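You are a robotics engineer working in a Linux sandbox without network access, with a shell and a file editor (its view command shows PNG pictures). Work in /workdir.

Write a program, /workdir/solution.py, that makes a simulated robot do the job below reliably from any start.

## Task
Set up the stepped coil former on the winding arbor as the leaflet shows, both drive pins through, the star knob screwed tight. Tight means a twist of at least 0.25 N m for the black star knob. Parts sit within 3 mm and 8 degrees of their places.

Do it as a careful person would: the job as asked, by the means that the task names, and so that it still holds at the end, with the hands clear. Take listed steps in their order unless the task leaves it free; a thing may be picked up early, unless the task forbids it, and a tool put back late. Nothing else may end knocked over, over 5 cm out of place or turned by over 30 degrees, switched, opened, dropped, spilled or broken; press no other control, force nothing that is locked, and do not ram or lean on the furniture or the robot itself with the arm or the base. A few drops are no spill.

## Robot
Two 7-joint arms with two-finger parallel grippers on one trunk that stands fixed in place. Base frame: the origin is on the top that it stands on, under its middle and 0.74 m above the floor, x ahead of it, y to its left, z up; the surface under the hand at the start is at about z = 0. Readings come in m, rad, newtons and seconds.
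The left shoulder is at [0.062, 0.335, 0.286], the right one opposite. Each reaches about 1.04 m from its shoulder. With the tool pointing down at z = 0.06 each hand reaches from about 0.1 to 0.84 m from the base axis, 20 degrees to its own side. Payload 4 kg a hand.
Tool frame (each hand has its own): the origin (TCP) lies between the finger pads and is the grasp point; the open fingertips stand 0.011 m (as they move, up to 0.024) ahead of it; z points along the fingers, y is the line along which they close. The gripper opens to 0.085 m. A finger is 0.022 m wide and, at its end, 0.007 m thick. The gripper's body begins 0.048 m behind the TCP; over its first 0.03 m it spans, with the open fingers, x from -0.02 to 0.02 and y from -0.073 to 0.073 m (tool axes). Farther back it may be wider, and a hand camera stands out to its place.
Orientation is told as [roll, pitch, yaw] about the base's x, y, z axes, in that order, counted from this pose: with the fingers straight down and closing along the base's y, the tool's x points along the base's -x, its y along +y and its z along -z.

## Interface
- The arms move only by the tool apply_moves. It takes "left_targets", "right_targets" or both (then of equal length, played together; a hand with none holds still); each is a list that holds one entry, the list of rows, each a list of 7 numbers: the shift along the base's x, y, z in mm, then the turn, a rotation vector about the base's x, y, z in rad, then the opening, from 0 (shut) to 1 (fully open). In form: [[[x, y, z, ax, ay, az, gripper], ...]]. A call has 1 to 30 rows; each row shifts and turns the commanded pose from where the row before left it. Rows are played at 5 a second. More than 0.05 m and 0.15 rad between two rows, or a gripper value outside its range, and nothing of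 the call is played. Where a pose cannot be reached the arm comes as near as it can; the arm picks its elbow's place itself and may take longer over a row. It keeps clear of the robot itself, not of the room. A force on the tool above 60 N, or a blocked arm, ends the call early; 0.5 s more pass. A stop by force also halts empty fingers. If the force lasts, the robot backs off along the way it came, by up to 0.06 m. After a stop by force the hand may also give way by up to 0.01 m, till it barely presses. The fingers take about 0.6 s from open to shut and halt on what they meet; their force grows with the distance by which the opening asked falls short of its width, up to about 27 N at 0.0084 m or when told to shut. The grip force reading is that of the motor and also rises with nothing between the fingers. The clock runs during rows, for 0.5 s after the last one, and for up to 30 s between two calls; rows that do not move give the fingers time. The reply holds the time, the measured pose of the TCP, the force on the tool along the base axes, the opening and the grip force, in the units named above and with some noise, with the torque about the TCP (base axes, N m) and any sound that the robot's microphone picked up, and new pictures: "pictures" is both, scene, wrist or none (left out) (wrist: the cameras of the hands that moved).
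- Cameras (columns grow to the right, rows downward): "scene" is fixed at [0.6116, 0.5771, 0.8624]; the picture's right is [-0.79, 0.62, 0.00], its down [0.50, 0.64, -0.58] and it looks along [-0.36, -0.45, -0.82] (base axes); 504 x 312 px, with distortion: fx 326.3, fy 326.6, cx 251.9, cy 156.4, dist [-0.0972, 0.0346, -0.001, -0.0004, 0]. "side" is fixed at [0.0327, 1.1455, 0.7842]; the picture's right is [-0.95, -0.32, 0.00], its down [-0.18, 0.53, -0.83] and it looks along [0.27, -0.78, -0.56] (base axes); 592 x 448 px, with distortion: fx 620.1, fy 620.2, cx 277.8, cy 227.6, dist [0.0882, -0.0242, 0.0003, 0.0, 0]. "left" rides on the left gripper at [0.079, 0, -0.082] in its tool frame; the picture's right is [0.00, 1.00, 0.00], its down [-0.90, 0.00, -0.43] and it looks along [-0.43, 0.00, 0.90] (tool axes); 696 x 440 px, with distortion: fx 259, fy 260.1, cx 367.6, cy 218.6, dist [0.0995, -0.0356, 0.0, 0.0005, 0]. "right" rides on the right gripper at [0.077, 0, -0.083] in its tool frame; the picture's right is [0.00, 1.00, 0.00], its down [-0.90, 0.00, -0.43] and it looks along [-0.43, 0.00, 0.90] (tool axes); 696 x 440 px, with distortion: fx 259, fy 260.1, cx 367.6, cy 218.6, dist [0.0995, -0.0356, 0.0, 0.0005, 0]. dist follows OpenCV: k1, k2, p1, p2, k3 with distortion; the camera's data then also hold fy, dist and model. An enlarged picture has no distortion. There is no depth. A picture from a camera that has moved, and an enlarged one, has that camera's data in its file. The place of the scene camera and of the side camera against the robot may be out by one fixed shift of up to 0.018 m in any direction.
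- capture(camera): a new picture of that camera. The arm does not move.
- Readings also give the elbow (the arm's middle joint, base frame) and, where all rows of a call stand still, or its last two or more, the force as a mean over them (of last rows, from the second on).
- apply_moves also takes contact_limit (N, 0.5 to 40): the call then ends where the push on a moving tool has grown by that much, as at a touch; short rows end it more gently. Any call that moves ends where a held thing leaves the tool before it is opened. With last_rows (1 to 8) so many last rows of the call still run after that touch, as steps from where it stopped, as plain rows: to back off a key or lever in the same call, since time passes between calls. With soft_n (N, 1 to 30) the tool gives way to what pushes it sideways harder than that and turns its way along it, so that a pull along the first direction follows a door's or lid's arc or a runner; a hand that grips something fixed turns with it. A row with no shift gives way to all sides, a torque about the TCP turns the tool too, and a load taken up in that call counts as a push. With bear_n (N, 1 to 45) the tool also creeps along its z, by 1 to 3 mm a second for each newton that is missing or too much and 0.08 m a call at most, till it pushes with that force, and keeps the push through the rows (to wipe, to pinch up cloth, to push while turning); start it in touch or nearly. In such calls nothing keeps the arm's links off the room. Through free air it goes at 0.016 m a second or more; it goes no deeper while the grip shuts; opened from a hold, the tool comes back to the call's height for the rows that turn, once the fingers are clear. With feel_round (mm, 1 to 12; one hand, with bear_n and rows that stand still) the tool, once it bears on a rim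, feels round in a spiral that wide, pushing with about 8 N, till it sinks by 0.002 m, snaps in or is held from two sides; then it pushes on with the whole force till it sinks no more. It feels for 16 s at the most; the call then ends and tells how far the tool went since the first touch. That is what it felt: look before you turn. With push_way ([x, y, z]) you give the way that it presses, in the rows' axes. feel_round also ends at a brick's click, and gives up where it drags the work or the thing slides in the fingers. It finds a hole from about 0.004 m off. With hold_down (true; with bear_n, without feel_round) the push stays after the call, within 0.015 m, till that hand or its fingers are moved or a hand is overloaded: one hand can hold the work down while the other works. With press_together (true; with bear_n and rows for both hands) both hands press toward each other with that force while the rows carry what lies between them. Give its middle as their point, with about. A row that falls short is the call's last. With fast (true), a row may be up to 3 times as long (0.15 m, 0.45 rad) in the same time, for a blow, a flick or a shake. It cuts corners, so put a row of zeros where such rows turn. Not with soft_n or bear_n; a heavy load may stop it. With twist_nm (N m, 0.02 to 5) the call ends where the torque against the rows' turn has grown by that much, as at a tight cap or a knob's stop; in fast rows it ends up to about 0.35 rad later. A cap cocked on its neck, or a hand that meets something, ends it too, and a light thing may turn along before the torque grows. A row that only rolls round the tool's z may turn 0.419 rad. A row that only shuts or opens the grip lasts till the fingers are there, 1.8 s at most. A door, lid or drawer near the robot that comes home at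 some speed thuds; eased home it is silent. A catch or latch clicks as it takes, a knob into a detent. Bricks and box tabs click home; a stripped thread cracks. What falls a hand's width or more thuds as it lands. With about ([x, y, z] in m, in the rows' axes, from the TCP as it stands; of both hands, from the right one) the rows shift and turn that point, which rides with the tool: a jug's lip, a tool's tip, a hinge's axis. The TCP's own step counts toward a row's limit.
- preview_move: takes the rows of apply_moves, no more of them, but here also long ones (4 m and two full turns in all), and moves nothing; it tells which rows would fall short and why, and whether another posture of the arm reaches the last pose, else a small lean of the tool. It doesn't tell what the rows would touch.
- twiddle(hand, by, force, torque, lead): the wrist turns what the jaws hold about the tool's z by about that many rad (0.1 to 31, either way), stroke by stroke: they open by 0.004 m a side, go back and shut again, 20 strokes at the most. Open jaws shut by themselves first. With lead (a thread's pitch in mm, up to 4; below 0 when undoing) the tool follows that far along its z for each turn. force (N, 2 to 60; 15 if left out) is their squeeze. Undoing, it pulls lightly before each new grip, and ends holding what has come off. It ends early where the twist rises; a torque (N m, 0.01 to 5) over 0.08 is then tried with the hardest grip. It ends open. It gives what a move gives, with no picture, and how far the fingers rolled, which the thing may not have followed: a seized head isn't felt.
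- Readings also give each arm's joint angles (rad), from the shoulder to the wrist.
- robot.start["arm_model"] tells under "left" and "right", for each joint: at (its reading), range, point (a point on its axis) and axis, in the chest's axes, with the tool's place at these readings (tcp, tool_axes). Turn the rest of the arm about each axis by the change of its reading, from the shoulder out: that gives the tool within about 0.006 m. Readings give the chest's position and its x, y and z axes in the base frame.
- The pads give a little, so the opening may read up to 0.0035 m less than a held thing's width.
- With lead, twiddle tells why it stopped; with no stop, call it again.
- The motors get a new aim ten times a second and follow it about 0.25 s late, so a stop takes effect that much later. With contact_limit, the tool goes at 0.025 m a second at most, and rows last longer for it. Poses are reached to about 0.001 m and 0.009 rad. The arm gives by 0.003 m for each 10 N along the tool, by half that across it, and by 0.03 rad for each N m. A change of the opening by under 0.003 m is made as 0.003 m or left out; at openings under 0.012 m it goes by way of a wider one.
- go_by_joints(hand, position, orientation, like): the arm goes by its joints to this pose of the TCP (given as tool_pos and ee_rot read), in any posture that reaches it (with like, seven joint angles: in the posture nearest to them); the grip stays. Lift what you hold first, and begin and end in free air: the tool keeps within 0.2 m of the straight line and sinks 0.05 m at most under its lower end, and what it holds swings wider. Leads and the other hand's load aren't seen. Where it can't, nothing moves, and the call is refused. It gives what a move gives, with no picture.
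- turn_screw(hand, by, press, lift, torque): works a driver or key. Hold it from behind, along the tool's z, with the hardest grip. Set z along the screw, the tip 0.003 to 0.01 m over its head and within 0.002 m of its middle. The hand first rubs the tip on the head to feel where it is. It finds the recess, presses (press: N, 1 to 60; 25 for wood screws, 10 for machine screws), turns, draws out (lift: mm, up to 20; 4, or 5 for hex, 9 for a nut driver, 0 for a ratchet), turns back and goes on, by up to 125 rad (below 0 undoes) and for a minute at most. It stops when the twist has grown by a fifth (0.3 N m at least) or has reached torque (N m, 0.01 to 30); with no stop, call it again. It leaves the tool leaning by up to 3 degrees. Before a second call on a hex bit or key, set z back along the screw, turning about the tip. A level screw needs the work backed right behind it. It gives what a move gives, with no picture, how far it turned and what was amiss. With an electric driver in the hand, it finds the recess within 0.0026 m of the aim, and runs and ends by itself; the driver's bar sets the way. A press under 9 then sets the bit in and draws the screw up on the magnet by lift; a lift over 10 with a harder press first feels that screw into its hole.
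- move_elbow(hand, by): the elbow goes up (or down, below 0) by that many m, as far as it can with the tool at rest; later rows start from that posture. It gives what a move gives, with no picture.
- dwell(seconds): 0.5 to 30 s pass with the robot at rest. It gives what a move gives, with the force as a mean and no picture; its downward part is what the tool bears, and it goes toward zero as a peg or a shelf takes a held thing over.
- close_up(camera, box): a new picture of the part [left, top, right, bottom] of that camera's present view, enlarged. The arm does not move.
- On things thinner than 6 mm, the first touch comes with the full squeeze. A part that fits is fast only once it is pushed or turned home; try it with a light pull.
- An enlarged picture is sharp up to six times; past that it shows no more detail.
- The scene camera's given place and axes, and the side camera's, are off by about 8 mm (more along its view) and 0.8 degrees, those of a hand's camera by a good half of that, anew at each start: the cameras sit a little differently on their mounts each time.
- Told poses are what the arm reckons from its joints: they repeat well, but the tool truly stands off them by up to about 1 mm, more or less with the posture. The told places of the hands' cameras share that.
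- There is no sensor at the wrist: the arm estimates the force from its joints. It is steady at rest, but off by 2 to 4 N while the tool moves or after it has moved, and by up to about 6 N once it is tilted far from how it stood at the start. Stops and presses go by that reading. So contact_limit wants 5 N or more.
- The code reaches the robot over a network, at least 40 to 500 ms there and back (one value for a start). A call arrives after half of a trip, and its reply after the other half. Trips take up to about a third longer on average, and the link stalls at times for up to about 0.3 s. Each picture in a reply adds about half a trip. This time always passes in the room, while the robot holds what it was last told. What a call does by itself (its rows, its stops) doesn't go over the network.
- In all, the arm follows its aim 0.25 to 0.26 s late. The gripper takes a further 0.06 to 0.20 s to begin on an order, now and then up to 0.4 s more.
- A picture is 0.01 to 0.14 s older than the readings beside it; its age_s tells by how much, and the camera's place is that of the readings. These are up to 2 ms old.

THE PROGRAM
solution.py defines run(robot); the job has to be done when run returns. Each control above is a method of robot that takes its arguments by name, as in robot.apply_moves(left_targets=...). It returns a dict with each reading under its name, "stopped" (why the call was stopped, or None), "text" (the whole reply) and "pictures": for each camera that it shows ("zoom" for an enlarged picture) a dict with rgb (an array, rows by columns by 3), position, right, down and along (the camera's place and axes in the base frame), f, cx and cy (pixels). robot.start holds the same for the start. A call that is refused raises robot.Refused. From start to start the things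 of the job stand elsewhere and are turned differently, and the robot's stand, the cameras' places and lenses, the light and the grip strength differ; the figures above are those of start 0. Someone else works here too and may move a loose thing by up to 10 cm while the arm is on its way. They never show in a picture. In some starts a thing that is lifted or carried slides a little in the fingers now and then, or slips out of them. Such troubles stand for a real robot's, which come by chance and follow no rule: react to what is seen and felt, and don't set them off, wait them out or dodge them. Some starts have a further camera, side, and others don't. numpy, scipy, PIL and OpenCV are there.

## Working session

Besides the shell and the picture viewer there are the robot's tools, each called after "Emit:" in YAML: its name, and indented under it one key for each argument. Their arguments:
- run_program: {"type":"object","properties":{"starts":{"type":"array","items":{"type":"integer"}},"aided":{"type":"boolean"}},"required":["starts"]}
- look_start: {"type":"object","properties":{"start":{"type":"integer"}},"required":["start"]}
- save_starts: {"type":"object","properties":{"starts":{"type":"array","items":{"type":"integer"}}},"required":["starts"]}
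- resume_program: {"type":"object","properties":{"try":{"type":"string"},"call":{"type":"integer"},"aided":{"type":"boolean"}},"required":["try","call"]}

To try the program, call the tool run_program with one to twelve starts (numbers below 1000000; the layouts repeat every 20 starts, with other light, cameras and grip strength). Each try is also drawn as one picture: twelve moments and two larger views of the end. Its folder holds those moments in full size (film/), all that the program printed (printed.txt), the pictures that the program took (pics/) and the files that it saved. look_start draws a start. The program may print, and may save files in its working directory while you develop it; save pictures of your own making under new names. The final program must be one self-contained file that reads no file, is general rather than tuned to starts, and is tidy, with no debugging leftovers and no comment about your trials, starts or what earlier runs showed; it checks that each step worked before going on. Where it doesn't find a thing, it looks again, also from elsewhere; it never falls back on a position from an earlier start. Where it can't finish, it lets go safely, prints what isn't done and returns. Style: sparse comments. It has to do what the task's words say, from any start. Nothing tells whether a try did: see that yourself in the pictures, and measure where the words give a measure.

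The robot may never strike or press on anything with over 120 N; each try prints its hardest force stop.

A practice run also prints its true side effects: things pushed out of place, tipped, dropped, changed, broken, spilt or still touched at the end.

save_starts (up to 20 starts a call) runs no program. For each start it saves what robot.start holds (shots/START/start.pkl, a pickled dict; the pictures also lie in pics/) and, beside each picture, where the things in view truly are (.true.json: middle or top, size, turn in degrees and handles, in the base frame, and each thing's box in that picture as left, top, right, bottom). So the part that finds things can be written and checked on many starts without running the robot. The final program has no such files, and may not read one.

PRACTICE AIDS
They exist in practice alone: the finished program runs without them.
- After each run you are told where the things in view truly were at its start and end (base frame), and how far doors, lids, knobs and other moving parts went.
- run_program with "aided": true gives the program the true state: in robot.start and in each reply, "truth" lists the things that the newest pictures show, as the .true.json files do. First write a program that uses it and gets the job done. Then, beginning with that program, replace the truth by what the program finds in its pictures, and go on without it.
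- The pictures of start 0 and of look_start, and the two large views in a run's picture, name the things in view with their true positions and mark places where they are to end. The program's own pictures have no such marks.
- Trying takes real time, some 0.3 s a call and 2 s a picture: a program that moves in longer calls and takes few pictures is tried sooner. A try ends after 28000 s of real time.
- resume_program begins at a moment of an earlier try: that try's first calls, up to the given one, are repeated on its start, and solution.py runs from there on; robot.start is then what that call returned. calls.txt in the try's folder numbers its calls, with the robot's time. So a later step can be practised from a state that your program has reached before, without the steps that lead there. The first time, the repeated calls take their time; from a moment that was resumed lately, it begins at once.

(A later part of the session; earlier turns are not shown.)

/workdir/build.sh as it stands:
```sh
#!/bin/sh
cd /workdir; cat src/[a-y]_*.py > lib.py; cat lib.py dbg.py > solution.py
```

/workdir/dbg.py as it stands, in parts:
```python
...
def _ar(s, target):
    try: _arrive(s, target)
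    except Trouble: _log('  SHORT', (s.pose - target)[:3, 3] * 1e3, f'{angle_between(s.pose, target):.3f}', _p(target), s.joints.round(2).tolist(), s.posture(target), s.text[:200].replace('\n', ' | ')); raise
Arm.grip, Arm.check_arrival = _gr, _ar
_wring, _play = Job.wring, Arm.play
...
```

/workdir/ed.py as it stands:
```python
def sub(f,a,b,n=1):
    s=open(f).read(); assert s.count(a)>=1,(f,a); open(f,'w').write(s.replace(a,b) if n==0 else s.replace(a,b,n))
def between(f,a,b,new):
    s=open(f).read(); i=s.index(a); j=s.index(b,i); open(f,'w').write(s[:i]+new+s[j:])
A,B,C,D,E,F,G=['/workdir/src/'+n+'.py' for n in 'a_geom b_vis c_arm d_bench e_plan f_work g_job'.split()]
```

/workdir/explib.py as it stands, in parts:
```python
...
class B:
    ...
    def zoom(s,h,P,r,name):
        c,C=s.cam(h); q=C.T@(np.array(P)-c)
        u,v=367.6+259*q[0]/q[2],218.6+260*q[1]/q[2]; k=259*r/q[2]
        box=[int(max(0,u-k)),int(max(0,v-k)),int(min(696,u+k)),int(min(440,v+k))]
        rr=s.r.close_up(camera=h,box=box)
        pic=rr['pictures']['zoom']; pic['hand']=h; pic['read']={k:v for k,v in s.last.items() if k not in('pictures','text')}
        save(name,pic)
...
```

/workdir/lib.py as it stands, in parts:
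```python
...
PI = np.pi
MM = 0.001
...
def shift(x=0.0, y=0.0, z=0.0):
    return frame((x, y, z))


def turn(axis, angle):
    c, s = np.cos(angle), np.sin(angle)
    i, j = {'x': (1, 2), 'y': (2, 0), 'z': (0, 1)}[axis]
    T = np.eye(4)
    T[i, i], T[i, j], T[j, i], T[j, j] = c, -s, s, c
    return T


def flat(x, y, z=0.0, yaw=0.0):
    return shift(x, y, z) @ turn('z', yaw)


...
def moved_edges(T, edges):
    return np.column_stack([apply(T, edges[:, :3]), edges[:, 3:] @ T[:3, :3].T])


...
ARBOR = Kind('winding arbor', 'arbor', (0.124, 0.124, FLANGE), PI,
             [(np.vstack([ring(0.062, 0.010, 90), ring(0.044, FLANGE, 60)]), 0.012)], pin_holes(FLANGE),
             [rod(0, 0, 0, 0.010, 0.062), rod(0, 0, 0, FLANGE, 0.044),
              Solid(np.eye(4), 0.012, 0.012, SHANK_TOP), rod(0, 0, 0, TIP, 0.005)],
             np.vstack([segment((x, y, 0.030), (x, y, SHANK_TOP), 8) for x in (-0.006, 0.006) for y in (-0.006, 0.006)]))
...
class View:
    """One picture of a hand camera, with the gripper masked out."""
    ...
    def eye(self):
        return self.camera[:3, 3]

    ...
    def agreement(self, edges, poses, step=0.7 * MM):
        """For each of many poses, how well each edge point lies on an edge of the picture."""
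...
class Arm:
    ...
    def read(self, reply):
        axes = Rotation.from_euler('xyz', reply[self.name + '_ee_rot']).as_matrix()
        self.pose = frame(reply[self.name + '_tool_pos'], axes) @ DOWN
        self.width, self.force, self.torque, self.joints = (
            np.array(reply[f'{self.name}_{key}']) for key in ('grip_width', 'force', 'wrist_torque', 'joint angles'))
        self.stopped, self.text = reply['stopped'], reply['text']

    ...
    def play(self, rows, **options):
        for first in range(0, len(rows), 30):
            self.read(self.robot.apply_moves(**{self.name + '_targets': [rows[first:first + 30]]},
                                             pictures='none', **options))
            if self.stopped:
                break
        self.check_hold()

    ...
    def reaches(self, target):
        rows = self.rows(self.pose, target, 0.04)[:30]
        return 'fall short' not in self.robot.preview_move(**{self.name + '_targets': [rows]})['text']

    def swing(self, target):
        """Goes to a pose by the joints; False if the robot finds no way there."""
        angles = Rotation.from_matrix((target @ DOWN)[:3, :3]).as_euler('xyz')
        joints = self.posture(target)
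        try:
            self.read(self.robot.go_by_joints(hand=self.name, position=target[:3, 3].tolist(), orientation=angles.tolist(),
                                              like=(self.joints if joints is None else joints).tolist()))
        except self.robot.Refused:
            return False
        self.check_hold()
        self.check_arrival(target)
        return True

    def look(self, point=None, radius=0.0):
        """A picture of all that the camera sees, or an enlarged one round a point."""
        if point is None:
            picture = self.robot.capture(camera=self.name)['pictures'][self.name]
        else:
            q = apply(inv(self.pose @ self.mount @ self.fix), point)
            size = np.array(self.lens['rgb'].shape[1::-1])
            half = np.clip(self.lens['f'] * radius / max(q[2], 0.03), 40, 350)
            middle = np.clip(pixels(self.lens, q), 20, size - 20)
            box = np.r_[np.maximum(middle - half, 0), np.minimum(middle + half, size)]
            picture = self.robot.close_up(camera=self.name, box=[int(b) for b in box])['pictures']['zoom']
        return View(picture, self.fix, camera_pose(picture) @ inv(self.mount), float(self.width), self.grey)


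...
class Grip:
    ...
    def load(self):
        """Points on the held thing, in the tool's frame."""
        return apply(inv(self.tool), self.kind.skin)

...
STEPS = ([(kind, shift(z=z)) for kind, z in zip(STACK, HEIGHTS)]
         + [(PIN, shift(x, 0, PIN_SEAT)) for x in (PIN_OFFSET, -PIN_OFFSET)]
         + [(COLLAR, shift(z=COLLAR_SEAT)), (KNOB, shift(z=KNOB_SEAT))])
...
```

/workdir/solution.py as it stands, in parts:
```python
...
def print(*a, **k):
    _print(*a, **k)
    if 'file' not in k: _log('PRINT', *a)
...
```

Emit:
resume_program:
  try: "039_start216"
  call: 494
  aided: true

```text
start 216: the program ran to its end; ended at 1373 s after 207 calls; force stops 0; side effects: none; picture: runs/043_start216/film.png
truly, at the start (base frame, m): large cheek plate middle [0.235, 0.08, 0.019], turned -106.0 degrees; large former block middle [0.364, -0.241, 0.007], turned -74.0 degrees; large cheek plate middle [0.362, 0.193, 0.019], turned -106.0 degrees; medium former block middle [0.363, -0.517, 0.007], turned 58.0 degrees; medium cheek plate middle [0.276, 0.218, 0.019], turned -106.0 degrees; small former block middle [0.201, -0.279, 0.007], turned 121.0 degrees; small cheek plate middle [0.322, 0.054, 0.019], turned -106.0 degrees; red-headed drive pin middle [0.45, -0.263, 0.046], turned -90.0 degrees; red-headed drive pin middle [0.45, -0.307, 0.046], turned -90.0 degrees; brass collar middle [0.211, -0.135, 0.008], turned 127.0 degrees; black star knob middle [0.538, -0.412, 0.012], turned -32.0 degrees; ribbed plywood board middle [0.299, 0.136, 0.008], turned -106.0 degrees; coil former leaflet middle [0.64, -0.063, 0.133], turned -92.0 degrees; winding arbor middle [0.37, -0.11, 0.058], turned -90.0 degrees; small blue-ended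 wire reel middle [0.695, 0.32, 0.031], turned -90.0 degrees
truly, at the end (base frame, m): large cheek plate middle [0.37, -0.111, 0.024], turned -92.0 degrees; large former block middle [0.37, -0.11, 0.034], turned 88.0 degrees; large cheek plate middle [0.37, -0.11, 0.043], turned -92.0 degrees; medium former block middle [0.37, -0.11, 0.053], turned 88.0 degrees; medium cheek plate middle [0.37, -0.11, 0.062], turned -92.0 degrees; small former block middle [0.37, -0.11, 0.072], turned 88.0 degrees; small cheek plate middle [0.37, -0.11, 0.081], turned -93.0 degrees; red-headed drive pin middle [0.371, -0.089, 0.056], turned 9.0 degrees; brass collar middle [0.37, -0.111, 0.092], turned 153.0 degrees; black star knob middle [0.371, -0.11, 0.112], turned 74.0 degrees; winding arbor middle [0.371, -0.11, 0.058], turned -91.0 degrees; coil former leaflet middle [0.64, -0.063, 0.133], turned -92.0 degrees; ribbed plywood board middle [0.299, 0.136, 0.008], turned -106.0 degrees
True
before [104.0, -90.0]
gripped [104.0, -90.0] 103.5 0.044 [ 0.6  0.4 -0.1  2.   0.   0.7  1.2]
undone [178.0, -90.0] [ 0.3  0.4 -0.4  2.   0.3  0.8  2.2]
The knob took a twist of 0.49 N m.
after [74.0, -91.0]
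```

```bash
cd /workdir; r=$(ls runs | tail -1); grep -a "wring\|idle" runs/$r/log.txt | cut -c1-260;  grep -a "stack_turn [-0-9]" runs/$r/log.txt | awk '{printf "%s %s%s  ", $3,$4,$5}'
```

```text
[611|1264] idle [0.21, 0.3, 0.18, 0.27, 0.24, 0.24, 0.16, 0.21, 0.26, 0.28]
[611|1264] wring right (np.float64(0.14333333333333334), np.False_) 60 z 131.0->131.3 0.03/17/44.0 -0.08/17/44.0 0.08/16/44.0 0.05/17/44.0 0.02/16/44.0 0.03/16/44.0 0.10/17/44.0 0.15/17/44.0 0.11/16/44.0 0.14/17/44.0
[696|1367] idle [0.25, 0.24, 0.15, 0.36, 0.26, 0.27, 0.23, 0.28, 0.32, 0.21]
[696|1367] wring right (np.float64(0.49), False) 43 z 130.8->129.3 0.25/19/44.0 0.28/19/44.0 0.40/17/44.0 0.33/16/43.9 0.25/14/43.2 0.41/14/42.8 0.53/14/42.6 0.46/15/42.4
0.0 [178.0,-90.0]  1.1 [95.0,-91.0]  1.7 [90.0,-91.0]  1.7 [88.0,-91.0]  1.7 [88.0,-91.0]  2.3 [83.0,-91.0]  2.9 [78.0,-91.0]  
```

```bash
cd /workdir && sh build.sh && cp lib.py solution.py && python - <<'EOF'
import ast,re,collections
s=open('solution.py').read(); t=ast.parse(s)
names=collections.Counter(re.findall(r'[A-Za-z_]\w*', s))
defs=[n.name for n in ast.walk(t) if isinstance(n,(ast.FunctionDef,ast.ClassDef))]
defs+=[x.id for n in t.body if isinstance(n,ast.Assign) for tg in n.targets for x in ast.walk(tg) if isinstance(x,ast.Name)]
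defs+=[n.attr for n in ast.walk(t) if isinstance(n,ast.Attribute) and isinstance(n.ctx,ast.Store)]
print('unused', sorted({d for d in defs if names[d]<2}))
print('longest', max(map(len,s.split('\n'))), 'lines', s.count('\n'), 'open(' in s, re.findall(r'truth|debug|pickle', s))
print([l.strip() for l in s.split('\n') if '#' in l and '----' not in l])
print('text uses', [l.strip() for l in s.split('\n') if '.text' in l])
EOF
```

```text
unused ['run']
longest 136 lines 1775 False []
["# An edge is an array of rows: a point, then the edge's direction there.", '# How far the fingertips reach past the middle of what they grip, best first.', "# One fingertip's corner in the square hole, the other finger on a long side.", '# Hand, x, y, yaw. The first three cover the bench; the others are for a second look.', "PRESS = 0.007  # the arm's give under the push on the knob", "TWIST_AIM, TWIST_ENOUGH = 0.48, 0.34  # well over the 0.25 N m asked, as the wrist's reading is rough"]
text uses ["self.stopped, self.text = reply['stopped'], reply['text']"]
```

```bash
cd /workdir && python - <<'EOF'
from ed import *
sub(C, "        self.stopped, self.text = reply['stopped'], reply['text']", "        self.stopped = reply['stopped']")
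sub('/workdir/dbg.py', ", s.text[:200].replace('\\n', ' | ')", "")
EOF
sh build.sh && cp lib.py solution.py && cp lib.py old/lib_final1.py && python -c "import runpy; runpy.run_path('solution.py')"
```

```text
(no output)
```

Emit:
run_program:
  starts: [300,302,303,304,305,307,309,310,312,319]

```text
start 300: the program ran to its end; ended at 1071 s after 505 calls; force stops 0; side effects: none; picture: runs/044_start300/film.png
truly, at the start (base frame, m): large cheek plate middle [0.272, 0.289, 0.019], turned -98.0 degrees; large former block middle [0.396, -0.366, 0.007], turned 13.0 degrees; large cheek plate middle [0.382, 0.419, 0.019], turned -98.0 degrees; medium former block middle [0.459, 0.095, 0.007], turned 86.0 degrees; medium cheek plate middle [0.293, 0.432, 0.019], turned -98.0 degrees; small former block middle [0.098, -0.048, 0.007], turned 48.0 degrees; small cheek plate middle [0.361, 0.276, 0.019], turned -98.0 degrees; red-headed drive pin middle [0.4, -0.063, 0.046], turned -90.0 degrees; red-headed drive pin middle [0.4, -0.107, 0.046], turned -90.0 degrees; brass collar middle [0.18, 0.191, 0.008], turned 162.0 degrees; black star knob middle [0.074, -0.204, 0.012], turned 130.0 degrees; winding arbor middle [0.32, 0.09, 0.058], turned -90.0 degrees; coil former leaflet middle [0.608, 0.044, 0.133], turned -95.0 degrees; ribbed plywood board middle [0.327, 0.354, 0.008], turned -98.0 degrees; small blue-ended wire reel middle [0.645, 0.52, 0.031], turned -90.0 degrees; small black-ended wire reel middle [0.66, 0.62, 0.04], turned -90.0 degrees
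truly, at the end (base frame, m): large cheek plate middle [0.321, 0.09, 0.024], turned -91.0 degrees; large former block middle [0.321, 0.09, 0.034], turned 90.0 degrees; large cheek plate middle [0.321, 0.09, 0.043], turned 90.0 degrees; medium former block middle [0.321, 0.09, 0.053], turned 90.0 degrees; medium cheek plate middle [0.321, 0.09, 0.062], turned 90.0 degrees; small former block middle [0.321, 0.09, 0.072], turned -90.0 degrees; small cheek plate middle [0.321, 0.09, 0.081], turned -90.0 degrees; red-headed drive pin middle [0.321, 0.11, 0.056], turned -119.0 degrees; red-headed drive pin middle [0.321, 0.068, 0.056], turned -31.0 degrees; brass collar middle [0.321, 0.089, 0.092], turned 162.0 degrees; black star knob middle [0.321, 0.09, 0.112], turned 10.0 degrees
Trying again: the large former block does not lie as expected.
The knob took a twist of 0.38 N m.
The coil former is set up and the knob is tight.

start 302: the program ran to its end; ended at 1071 s after 557 calls; force stops 0; side effects: none; picture: runs/044_start302/film.png
truly, at the start (base frame, m): large cheek plate middle [0.231, 0.207, 0.019], turned -103.0 degrees; large former block middle [0.273, -0.249, 0.007], turned -137.0 degrees; large cheek plate middle [0.35, 0.328, 0.019], turned -103.0 degrees; medium former block middle [0.078, -0.223, 0.007], turned 79.0 degrees; medium cheek plate middle [0.262, 0.348, 0.019], turned -103.0 degrees; small former block middle [0.34, -0.386, 0.007], turned 84.0 degrees; small cheek plate middle [0.319, 0.188, 0.019], turned -103.0 degrees; red-headed drive pin middle [0.401, -0.163, 0.046], turned -90.0 degrees; red-headed drive pin middle [0.4, -0.207, 0.046], turned -90.0 degrees; brass collar middle [0.349, -0.169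, 0.008], turned 96.0 degrees; black star knob middle [0.405, -0.384, 0.012], turned 62.0 degrees; small blue-ended wire reel middle [0.645, 0.42, 0.031], turned -90.0 degrees; small black-ended wire reel middle [0.66, 0.52, 0.04], turned -90.0 degrees; coil former leaflet middle [0.554, 0.084, 0.133], turned -83.0 degrees; winding arbor middle [0.32, -0.01, 0.058], turned -90.0 degrees; ribbed plywood board middle [0.291, 0.268, 0.008], turned -103.0 degrees
truly, at the end (base frame, m): large cheek plate middle [0.32, -0.009, 0.024], turned -91.0 degrees; large former block middle [0.32, -0.01, 0.034], turned -91.0 degrees; large cheek plate middle [0.32, -0.01, 0.043], turned 89.0 degrees; medium former block middle [0.32, -0.009, 0.053], turned 86.0 degrees; medium cheek plate middle [0.32, -0.009, 0.062], turned -94.0 degrees; small former block middle [0.32, -0.009, 0.072], turned -94.0 degrees; small cheek plate middle [0.32, -0.01, 0.081], turned -94.0 degrees; red-headed drive pin middle [0.321, 0.012, 0.056], turned -62.0 degrees; red-headed drive pin middle [0.319, -0.031, 0.056], turned -34.0 degrees; brass collar middle [0.32, -0.01, 0.092], turned -176.0 degrees; black star knob middle [0.32, -0.009, 0.112], turned 147.0 degrees
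The knob took a twist of 0.50 N m.
The coil former is set up and the knob is tight.

start 303: the program ran to its end; ended at 1037 s after 582 calls; force stops 0; side effects: none; picture: runs/044_start303/film.png
truly, at the start (base frame, m): large cheek plate middle [0.225, 0.102, 0.019], turned -81.0 degrees; large former block middle [0.383, -0.444, 0.007], turned 19.0 degrees; large cheek plate middle [0.292, 0.259, 0.019], turned -81.0 degrees; medium former block middle [0.263, -0.349, 0.007], turned -6.0 degrees; medium cheek plate middle [0.203, 0.245, 0.019], turned -81.0 degrees; small former block middle [0.243, -0.55, 0.007], turned -113.0 degrees; small cheek plate middle [0.314, 0.116, 0.019], turned -81.0 degrees; red-headed drive pin middle [0.4, -0.263, 0.046], turned -90.0 degrees; red-headed drive pin middle [0.4, -0.307, 0.046], turned -90.0 degrees; brass collar middle [0.343, -0.321, 0.008], turned 111.0 degrees; black star knob middle [0.187, -0.18, 0.012], turned 163.0 degrees; coil former leaflet middle [0.537, 0.012, 0.133], turned -91.0 degrees; winding arbor middle [0.32, -0.11, 0.058], turned -90.0 degrees; ribbed plywood board middle [0.259, 0.18, 0.008], turned -81.0 degrees; small blue-ended wire reel middle [0.645, 0.32, 0.031], turned -90.0 degrees; small black-ended wire reel middle [0.66, 0.42, 0.04], turned -90.0 degrees
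truly, at the end (base frame, m): large cheek plate middle [0.32, -0.11, 0.024], turned -91.0 degrees; large former block middle [0.32, -0.11, 0.034], turned 89.0 degrees; large cheek plate middle [0.32, -0.11, 0.043], turned -91.0 degrees; medium former block middle [0.32, -0.11, 0.053], turned 89.0 degrees; medium cheek plate middle [0.32, -0.11, 0.062], turned -91.0 degrees; small former block middle [0.32, -0.11, 0.072], turned 89.0 degrees; small cheek plate middle [0.32, -0.11, 0.081], turned -91.0 degrees; red-headed drive pin middle [0.32, -0.089, 0.056], turned 2.0 degrees; red-headed drive pin middle [0.32, -0.131, 0.056], turned -4.0 degrees; brass collar middle [0.32, -0.11, 0.092], turned -162.0 degrees; black star knob middle [0.32, -0.11, 0.112], turned -151.0 degrees
The knob took a twist of 0.32 N m.
Trying again: the knob does not get tight.
The knob took a twist of 0.49 N m.
The coil former is set up and the knob is tight.

start 304: the program ran to its end; ended at 1023 s after 571 calls; force stops 0; side effects: none; picture: runs/044_start304/film.png
truly, at the start (base frame, m): large cheek plate middle [0.347, 0.267, 0.019], turned -92.0 degrees; large former block middle [0.442, -0.251, 0.007], turned 138.0 degrees; large cheek plate middle [0.442, 0.408, 0.019], turned -92.0 degrees; medium former block middle [0.217, -0.077, 0.007], turned -94.0 degrees; medium cheek plate middle [0.352, 0.411, 0.019], turned -92.0 degrees; small former block middle [0.312, -0.156, 0.007], turned 26.0 degrees; small cheek plate middle [0.437, 0.264, 0.019], turned -92.0 degrees; red-headed drive pin middle [0.45, -0.113, 0.046], turned -90.0 degrees; red-headed drive pin middle [0.45, -0.157, 0.046], turned -90.0 degrees; brass collar middle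 [0.329, -0.4, 0.008], turned -44.0 degrees; black star knob middle [0.166, -0.28, 0.012], turned 94.0 degrees; small blue-ended wire reel middle [0.695, 0.47, 0.031], turned -90.0 degrees; small black-ended wire reel middle [0.71, 0.57, 0.04], turned -90.0 degrees; winding arbor middle [0.37, 0.04, 0.058], turned -90.0 degrees; ribbed plywood board middle [0.395, 0.338, 0.008], turned -92.0 degrees; coil former leaflet middle [0.638, -0.065, 0.133], turned -90.0 degrees
truly, at the end (base frame, m): large cheek plate middle [0.37, 0.04, 0.024], turned -90.0 degrees; large former block middle [0.37, 0.04, 0.034], turned -90.0 degrees; large cheek plate middle [0.37, 0.04, 0.043], turned 90.0 degrees; medium former block middle [0.37, 0.04, 0.053], turned -90.0 degrees; medium cheek plate middle [0.37, 0.04, 0.062], turned 89.0 degrees; small former block middle [0.37, 0.04, 0.072], turned 90.0 degrees; small cheek plate middle [0.37, 0.04, 0.081], turned -90.0 degrees; red-headed drive pin middle [0.37, 0.061, 0.056], turned -29.0 degrees; red-headed drive pin middle [0.37, 0.019, 0.056], turned -32.0 degrees; brass collar middle [0.37, 0.04, 0.092], turned 44.0 degrees; black star knob middle [0.37, 0.04, 0.112], turned 131.0 degrees
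The knob took a twist of 0.48 N m.
The coil former is set up and the knob is tight.

start 305: the program ran to its end; ended at 989 s after 562 calls; force stops 0; side effects: none; picture: runs/044_start305/film.png
truly, at the start (base frame, m): large cheek plate middle [0.312, 0.057, 0.019], turned -89.0 degrees; large former block middle [0.336, -0.227, 0.007], turned -158.0 degrees; large cheek plate middle [0.399, 0.203, 0.019], turned -89.0 degrees; medium former block middle [0.319, -0.444, 0.007], turned 13.0 degrees; medium cheek plate middle [0.309, 0.201, 0.019], turned -89.0 degrees; small former block middle [0.533, -0.351, 0.007], turned 63.0 degrees; small cheek plate middle [0.402, 0.059, 0.019], turned -89.0 degrees; red-headed drive pin middle [0.45, -0.263, 0.046], turned -90.0 degrees; red-headed drive pin middle [0.45, -0.307, 0.046], turned -90.0 degrees; brass collar middle [0.61, -0.34, 0.008], turned 115.0 degrees; black star knob middle [0.381, -0.341, 0.012], turned -81.0 degrees; ribbed plywood board middle [0.356, 0.13, 0.008], turned -89.0 degrees; coil former leaflet middle [0.626, -0.02, 0.133], turned -97.0 degrees; winding arbor middle [0.37, -0.11, 0.058], turned -90.0 degrees; small blue-ended wire reel middle [0.695, 0.32, 0.031], turned -90.0 degrees; small black-ended wire reel middle [0.71, 0.42, 0.04], turned -90.0 degrees
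truly, at the end (base frame, m): large cheek plate middle [0.37, -0.11, 0.024], turned -91.0 degrees; large former block middle [0.37, -0.11, 0.034], turned -91.0 degrees; large cheek plate middle [0.37, -0.11, 0.043], turned -91.0 degrees; medium former block middle [0.37, -0.11, 0.053], turned 89.0 degrees; medium cheek plate middle [0.37, -0.11, 0.062], turned -91.0 degrees; small former block middle [0.37, -0.11, 0.072], turned -91.0 degrees; small cheek plate middle [0.37, -0.11, 0.081], turned -91.0 degrees; red-headed drive pin middle [0.371, -0.089, 0.056], turned -1.0 degrees; red-headed drive pin middle [0.369, -0.131, 0.056], turned -2.0 degrees; brass collar middle [0.37, -0.11, 0.092], turned -156.0 degrees; black star knob middle [0.37, -0.11, 0.112], turned 12.0 degrees
The knob took a twist of 0.50 N m.
The coil former is set up and the knob is tight.

start 307: the program ran to its end; ended at 1259 s after 649 calls; force stops 0; side effects: none; picture: runs/044_start307/film.png
truly, at the start (base frame, m): large cheek plate middle [0.306, 0.156, 0.019], turned -98.0 degrees; large former block middle [0.36, -0.309, 0.007], turned 132.0 degrees; large cheek plate middle [0.414, 0.287, 0.019], turned -98.0 degrees; medium former block middle [0.164, -0.049, 0.007], turned 30.0 degrees; medium cheek plate middle [0.325, 0.299, 0.019], turned -98.0 degrees; small former block middle [0.249, -0.194, 0.007], turned -148.0 degrees; small cheek plate middle [0.395, 0.144, 0.019], turned -98.0 degrees; red-headed drive pin middle [0.4, -0.163, 0.046], turned -90.0 degrees; red-headed drive pin middle [0.4, -0.207, 0.046], turned -90.0 degrees; brass collar middle [0.125, -0.24, 0.008], turned 166.0 degrees; black star knob middle [0.489, -0.319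, 0.012], turned -101.0 degrees; ribbed plywood board middle [0.36, 0.222, 0.008], turned -98.0 degrees; coil former leaflet middle [0.601, 0.085, 0.133], turned -88.0 degrees; winding arbor middle [0.32, -0.01, 0.058], turned -90.0 degrees; small blue-ended wire reel middle [0.645, 0.42, 0.031], turned -90.0 degrees; small black-ended wire reel middle [0.66, 0.52, 0.04], turned -90.0 degrees
truly, at the end (base frame, m): large cheek plate middle [0.32, -0.01, 0.024], turned -91.0 degrees; large former block middle [0.32, -0.01, 0.034], turned -91.0 degrees; large cheek plate middle [0.32, -0.01, 0.043], turned 89.0 degrees; medium former block middle [0.32, -0.01, 0.053], turned 89.0 degrees; medium cheek plate middle [0.32, -0.01, 0.062], turned 89.0 degrees; small former block middle [0.32, -0.01, 0.072], turned -91.0 degrees; small cheek plate middle [0.32, -0.01, 0.081], turned -91.0 degrees; red-headed drive pin middle [0.321, 0.011, 0.056], turned -32.0 degrees; red-headed drive pin middle [0.32, -0.031, 0.056], turned -47.0 degrees; brass collar middle [0.32, -0.01, 0.092], turned 74.0 degrees; black star knob middle [0.32, -0.01, 0.112], turned 33.0 degrees
Trying again: the medium cheek plate slipped out of the fingers.
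Trying again: the small former block slipped out of the fingers.
Trying again: the small cheek plate slipped out of the fingers.
Trying again: the star knob slipped out of the fingers.
The knob took a twist of 0.48 N m.
The coil former is set up and the knob is tight.

start 309: the program ran to its end; ended at 1436 s after 739 calls; force stops 0; side effects: none; picture: runs/044_start309/film.png
truly, at the start (base frame, m): large cheek plate middle [0.257, 0.145, 0.019], turned -84.0 degrees; large former block middle [0.318, -0.267, 0.007], turned 44.0 degrees; large cheek plate middle [0.33, 0.298, 0.019], turned -84.0 degrees; medium former block middle [0.378, -0.448, 0.007], turned 170.0 degrees; medium cheek plate middle [0.241, 0.288, 0.019], turned -84.0 degrees; small former block middle [0.093, -0.161, 0.007], turned -18.0 degrees; small cheek plate middle [0.347, 0.155, 0.019], turned -84.0 degrees; red-headed drive pin middle [0.4, -0.163, 0.046], turned -90.0 degrees; red-headed drive pin middle [0.4, -0.207, 0.046], turned -90.0 degrees; brass collar middle [0.413, -0.004, 0.008], turned -166.0 degrees; black star knob middle [0.358, -0.376, 0.012], turned 152.0 degrees; small blue-ended wire reel middle [0.645, 0.42, 0.031], turned -90.0 degrees; small black-ended wire reel middle [0.66, 0.52, 0.04], turned -90.0 degrees; coil former leaflet middle [0.605, 0.002, 0.133], turned -84.0 degrees; winding arbor middle [0.32, -0.01, 0.058], turned -90.0 degrees; ribbed plywood board middle [0.294, 0.221, 0.008], turned -84.0 degrees
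truly, at the end (base frame, m): large cheek plate middle [0.32, -0.01, 0.024], turned -91.0 degrees; large former block middle [0.32, -0.01, 0.034], turned 89.0 degrees; large cheek plate middle [0.32, -0.01, 0.043], turned -92.0 degrees; medium former block middle [0.32, -0.01, 0.053], turned -92.0 degrees; medium cheek plate middle [0.32, -0.009, 0.062], turned -92.0 degrees; small former block middle [0.32, -0.01, 0.072], turned -92.0 degrees; small cheek plate middle [0.32, -0.01, 0.081], turned -92.0 degrees; red-headed drive pin middle [0.321, 0.011, 0.056], turned -61.0 degrees; red-headed drive pin middle [0.32, -0.031, 0.056], turned -31.0 degrees; brass collar middle [0.32, -0.01, 0.092], turned -107.0 degrees; black star knob middle [0.32, -0.01, 0.112], turned -72.0 degrees
Trying again: the large former block slipped out of the fingers.
Trying again: the medium cheek plate is not on its seat.
Trying again: the small former block slipped out of the fingers.
The knob took a twist of 0.40 N m.
The coil former is set up and the knob is tight.

start 310: the program ran to its end; ended at 1106 s after 548 calls; force stops 0; side effects: none; picture: runs/044_start310/film.png
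truly, at the start (base frame, m): large cheek plate middle [0.317, 0.159, 0.019], turned -109.0 degrees; large former block middle [0.185, -0.316, 0.007], turned -116.0 degrees; large cheek plate middle [0.449, 0.266, 0.019], turned -109.0 degrees; medium former block middle [0.224, -0.092, 0.007], turned 125.0 degrees; medium cheek plate middle [0.364, 0.295, 0.019], turned -109.0 degrees; small former block middle [0.52, -0.386, 0.007], turned -144.0 degrees; small cheek plate middle [0.402, 0.13, 0.019], turned -109.0 degrees; red-headed drive pin middle [0.45, -0.213, 0.046], turned -90.0 degrees; red-headed drive pin middle [0.45, -0.257, 0.046], turned -90.0 degrees; brass collar middle [0.305, -0.402, 0.008], turned -145.0 degrees; black star knob middle [0.479, -0.138, 0.012], turned -46.0 degrees; winding arbor middle [0.37, -0.06, 0.058], turned -90.0 degrees; ribbed plywood board middle [0.383, 0.213, 0.008], turned -109.0 degrees; coil former leaflet middle [0.651, 0.005, 0.133], turned -84.0 degrees; small blue-ended wire reel middle [0.695, 0.37, 0.031], turned -90.0 degrees
truly, at the end (base frame, m): large cheek plate middle [0.371, -0.06, 0.024], turned -91.0 degrees; large former block middle [0.37, -0.06, 0.034], turned -91.0 degrees; large cheek plate middle [0.37, -0.06, 0.043], turned 89.0 degrees; medium former block middle [0.37, -0.06, 0.053], turned 89.0 degrees; medium cheek plate middle [0.37, -0.06, 0.062], turned 88.0 degrees; small former block middle [0.37, -0.06, 0.072], turned -92.0 degrees; small cheek plate middle [0.37, -0.06, 0.081], turned -92.0 degrees; red-headed drive pin middle [0.371, -0.038, 0.056], turned -32.0 degrees; red-headed drive pin middle [0.37, -0.08, 0.056], turned 17.0 degrees; brass collar middle [0.37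, -0.06, 0.092], turned -22.0 degrees; black star knob middle [0.37, -0.06, 0.112], turned 26.0 degrees
Trying again: the large former block slipped out of the fingers.
The knob took a twist of 0.48 N m.
The coil former is set up and the knob is tight.

start 312: the program ran to its end; ended at 959 s after 552 calls; force stops 0; side effects: none; picture: runs/044_start312/film.png
truly, at the start (base frame, m): large cheek plate middle [0.351, 0.098, 0.019], turned -71.0 degrees; large former block middle [0.102, -0.221, 0.007], turned -44.0 degrees; large cheek plate middle [0.389, 0.263, 0.019], turned -71.0 degrees; medium former block middle [0.252, -0.368, 0.007], turned -37.0 degrees; medium cheek plate middle [0.304, 0.234, 0.019], turned -71.0 degrees; small former block middle [0.256, -0.255, 0.007], turned -140.0 degrees; small cheek plate middle [0.436, 0.127, 0.019], turned -71.0 degrees; red-headed drive pin middle [0.45, -0.213, 0.046], turned -90.0 degrees; red-headed drive pin middle [0.45, -0.257, 0.046], turned -90.0 degrees; brass collar middle [0.373, -0.284, 0.008], turned -56.0 degrees; black star knob middle [0.247, -0.036, 0.012], turned -29.0 degrees; ribbed plywood board middle [0.37, 0.18, 0.008], turned -71.0 degrees; coil former leaflet middle [0.617, -0.168, 0.133], turned -87.0 degrees; winding arbor middle [0.37, -0.06, 0.058], turned -90.0 degrees; small blue-ended wire reel middle [0.695, 0.37, 0.031], turned -90.0 degrees
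truly, at the end (base frame, m): large cheek plate middle [0.37, -0.06, 0.024], turned -90.0 degrees; large former block middle [0.37, -0.06, 0.034], turned -92.0 degrees; large cheek plate middle [0.37, -0.06, 0.043], turned -92.0 degrees; medium former block middle [0.37, -0.06, 0.053], turned 88.0 degrees; medium cheek plate middle [0.37, -0.06, 0.062], turned -93.0 degrees; small former block middle [0.37, -0.06, 0.072], turned -93.0 degrees; small cheek plate middle [0.37, -0.06, 0.081], turned -93.0 degrees; red-headed drive pin middle [0.371, -0.038, 0.056], turned -32.0 degrees; red-headed drive pin middle [0.369, -0.08, 0.056], turned -3.0 degrees; brass collar middle [0.371, -0.06, 0.092], turned 34.0 degrees; black star knob middle [0.37, -0.06, 0.112], turned 29.0 degrees
The knob took a twist of 0.49 N m.
The coil former is set up and the knob is tight.

start 319: the program ran to its end; ended at 987 s after 552 calls; force stops 0; side effects: none; picture: runs/044_start319/film.png
truly, at the start (base frame, m): large cheek plate middle [0.245, 0.139, 0.019], turned -93.0 degrees; large former block middle [0.508, -0.439, 0.007], turned -152.0 degrees; large cheek plate middle [0.341, 0.279, 0.019], turned -93.0 degrees; medium former block middle [0.086, -0.115, 0.007], turned -63.0 degrees; medium cheek plate middle [0.251, 0.283, 0.019], turned -93.0 degrees; small former block middle [0.156, -0.401, 0.007], turned -88.0 degrees; small cheek plate middle [0.335, 0.135, 0.019], turned -93.0 degrees; red-headed drive pin middle [0.4, -0.213, 0.046], turned -90.0 degrees; red-headed drive pin middle [0.4, -0.257, 0.046], turned -90.0 degrees; brass collar middle [0.249, -0.211, 0.008], turned 127.0 degrees; black star knob middle [0.319,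 -0.35, 0.012], turned -138.0 degrees; winding arbor middle [0.32, -0.06, 0.058], turned -90.0 degrees; coil former leaflet middle [0.606, -0.082, 0.133], turned -88.0 degrees; ribbed plywood board middle [0.293, 0.209, 0.008], turned -93.0 degrees; small blue-ended wire reel middle [0.645, 0.37, 0.031], turned -90.0 degrees
truly, at the end (base frame, m): large cheek plate middle [0.32, -0.06, 0.024], turned -91.0 degrees; large former block middle [0.32, -0.06, 0.034], turned -92.0 degrees; large cheek plate middle [0.32, -0.06, 0.043], turned -92.0 degrees; medium former block middle [0.32, -0.06, 0.053], turned -92.0 degrees; medium cheek plate middle [0.32, -0.06, 0.062], turned -91.0 degrees; small former block middle [0.32, -0.06, 0.072], turned 89.0 degrees; small cheek plate middle [0.32, -0.06, 0.081], turned -91.0 degrees; red-headed drive pin middle [0.321, -0.038, 0.056], turned -30.0 degrees; red-headed drive pin middle [0.32, -0.081, 0.056], turned -3.0 degrees; brass collar middle [0.32, -0.06, 0.092], turned 96.0 degrees; black star knob middle [0.32, -0.06, 0.112], turned -27.0 degrees
The knob took a twist of 0.48 N m.
The coil former is set up and the knob is tight.
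```

```bash
cd /workdir; for s in 300 303 309 302; do echo == $s; awk '{print $4}' runs/044_start$s/calls.txt | awk '/twiddle/{f=1} f' | sed 's/apply_moves/m/; s/close_up/C/; s/twiddle/T/; s/go_by_joints/J/; s/capture/P/; s/preview_move/v/' | uniq -c | awk '{printf "%s%s ", ($1>1?$1:""), $2} END {print ""}' | sed 's/\(T m \)\{2,\}/T.. /'; done; ls runs/044_start300/pics | tail -12; cat runs/044_start300/pics/$(ls runs/044_start300/pics | grep json | tail -1) | head -c 600
```

```text
== 300
T.. C 49m C 5m C 5m C 5m C 5m C 5m C 6m C m J 
== 303
T.. C 54m C 3m J m P J m C J m C 2J m P m v m C 3m T m C 54m C 5m C 5m C 5m C 8m C m J 
== 309
T.. C 150m C 5m C 99m C m J 
== 302
T.. C 49m C 5m C 5m C 5m C 5m C 5m C 53m C 9m C m J 
523_zoom.json
523_zoom.png
529_zoom.json
529_zoom.png
536_zoom.json
536_zoom.png
542_zoom.json
542_zoom.png
548_zoom.json
548_zoom.png
555_zoom.json
555_zoom.png
{"position": [0.3974, 0.0821, 0.2526], "right": [-0.0772, -0.9971, -0.0056], "down": [-0.9, 0.0672, 0.4307], "along": [-0.429, 0.0383, -0.9025], "f": 666.1, "cx": 345.7, "cy": 179.5, "age_s": 0.029}
```

```bash
cd /workdir && ls runs/044_start303/pics | grep png | tail -14 | tr '\n' ' '; python - <<'EOF'
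import glob,cv2,numpy as np
def last(r,idx):
    f=sorted(glob.glob(f'/workdir/runs/{r}/pics/*zoom.png')); return [f[i] for i in idx]
fs=last('044_start300',[-8,-3,-2])+last('044_start303',[-11,-10])+last('044_start309',[-2])
print(fs)
ims=[cv2.resize(cv2.imread(f),(520,int(520*cv2.imread(f).shape[0]/cv2.imread(f).shape[1]))) for f in fs]
h=max(i.shape[0] for i in ims); ims=[np.vstack([i,np.zeros((h-i.shape[0],520,3),np.uint8)]) for i in ims]
cv2.imwrite('/workdir/v/a.png',np.vstack([np.hstack(ims[:3]),np.hstack(ims[3:])]))
EOF
```

```text
428_zoom.png 465_zoom.png 521_zoom.png 528_left.png 531_zoom.png 534_zoom.png 538_right.png 542_zoom.png 549_zoom.png 605_zoom.png 611_zoom.png 617_zoom.png 623_zoom.png 632_zoom.png ['/workdir/runs/044_start300/pics/466_zoom.png', '/workdir/runs/044_start300/pics/542_zoom.png', '/workdir/runs/044_start300/pics/548_zoom.png', '/workdir/runs/044_start303/pics/465_zoom.png', '/workdir/runs/044_start303/pics/521_zoom.png', '/workdir/runs/044_start309/pics/692_zoom.png']
```

View /workdir/v/a.png

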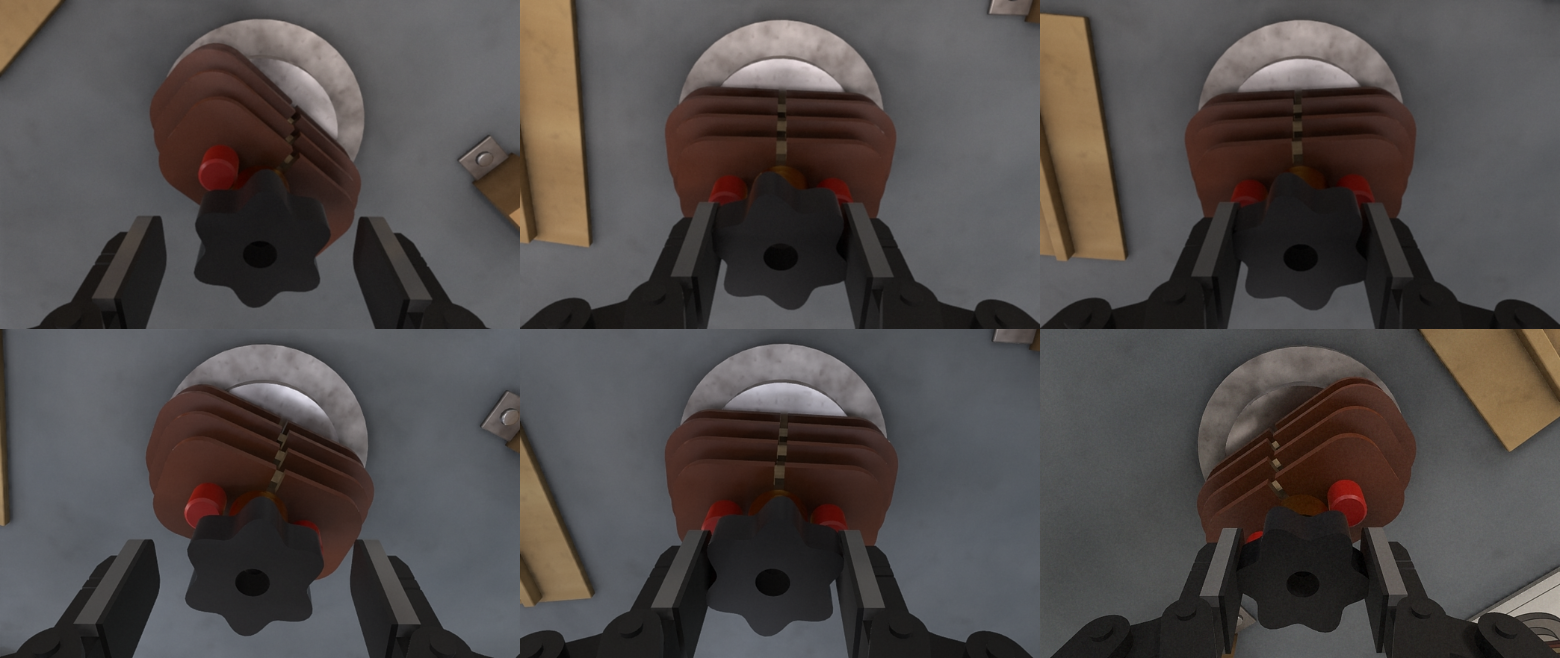

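```bash
cd /workdir && cat > t30.py <<'EOF'
import sys,glob,json,cv2,numpy as np
from lib import *
for r,xy,n in (('044_start300',(.3205,.09),8),('044_start303',(.32,-.11),11),('044_start309',(.32,-.01),5),('044_start302',(.32,-.01),9)):
    out=[]
    for f in sorted(glob.glob(f'runs/{r}/pics/*zoom.png'))[-n:]:
        p=json.load(open(f[:-3]+'json')); p['rgb']=cv2.imread(f)[:,:,::-1].copy()
        v=View(p,np.eye(4),shift(5,5,5),.044)
        A=flat(*xy,0,-PI/2)
        if np.linalg.norm(v.eye[:2]-xy)>.1 or p['f']>900: continue
        edges=np.vstack([moved_edges(seat,kind.outline) for kind,seat in STEPS if kind.family=='plate']+[ARBOR.outline])
        best=None
        P=[(x,y,z,0) for x in np.arange(-6,7,1.5) for y in np.arange(-6,7,1.5) for z in (-4,-2,0,2,4)]
        sc=v.agreement(edges,np.array([shift(x*MM,y*MM,z*MM)@A for x,y,z,_ in P]),1.2*MM).mean(1); x,y,z,_=P[sc.argmax()]; a=0
        for it in range(2):
            P=[(x+i,y+j,z+k,a+b) for i in (-.7,0,.7) for j in (-.7,0,.7) for k in (-1,0,1) for b in np.arange(-8,8.1,.5)]
            sc=v.agreement(edges,np.array([shift(x*MM,y*MM,z*MM)@A@turn('z',np.radians(b)) for x,y,z,b in P])).mean(1); x,y,z,a=P[sc.argmax()]
        out.append(f"{f[-12:-9]}: cam {np.degrees(np.arctan2(p['right'][1],p['right'][0])):.1f} stack {a:.1f}")
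    print(r,' | '.join(out))
EOF
python t30.py
```

```text
044_start300 466: cam -48.4 stack -0.5 | 517: cam -64.9 stack 0.5 | 523: cam -70.5 stack 0.5 | 529: cam -76.2 stack 0.5 | 536: cam -82.5 stack -0.5 | 542: cam -88.3 stack 0.0 | 548: cam -93.6 stack 0.0 | 555: cam -94.4 stack -1.5
044_start303 465: cam -65.2 stack 0.0 | 521: cam -87.0 stack 0.0 | 542: cam -35.3 stack 0.0 | 549: cam -35.6 stack -1.5 | 605: cam -57.3 stack -1.0 | 611: cam -63.1 stack -1.0 | 617: cam -68.9 stack -1.0 | 623: cam -74.2 stack -1.0 | 632: cam -78.0 stack -1.0
044_start309 496: cam 48.9 stack 1.5 | 532: cam 49.1 stack -0.5 | 686: cam 59.5 stack -0.5 | 692: cam 53.7 stack -1.5 | 794: cam 30.2 stack -0.5
044_start302 460: cam 49.2 stack -0.5 | 511: cam 33.0 stack -2.5 | 517: cam 27.1 stack -0.5 | 524: cam 21.6 stack -1.0 | 530: cam 16.1 stack -3.0 | 536: cam 10.1 stack -3.5 | 542: cam 4.1 stack -1.0 | 597: cam 45.0 stack -2.0 | 607: cam 40.7 stack -2.0
```

Emit:
save_starts:
  starts: [300,303,309]

```text
shots/300: start.pkl, pics/000_scene.true.json, pics/000_right.true.json, pics/000_left.true.json, pics/000_side.true.json
shots/303: start.pkl, pics/000_scene.true.json, pics/000_right.true.json, pics/000_left.true.json, pics/000_side.true.json
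shots/309: start.pkl, pics/000_scene.true.json, pics/000_right.true.json, pics/000_left.true.json, pics/000_side.true.json
```

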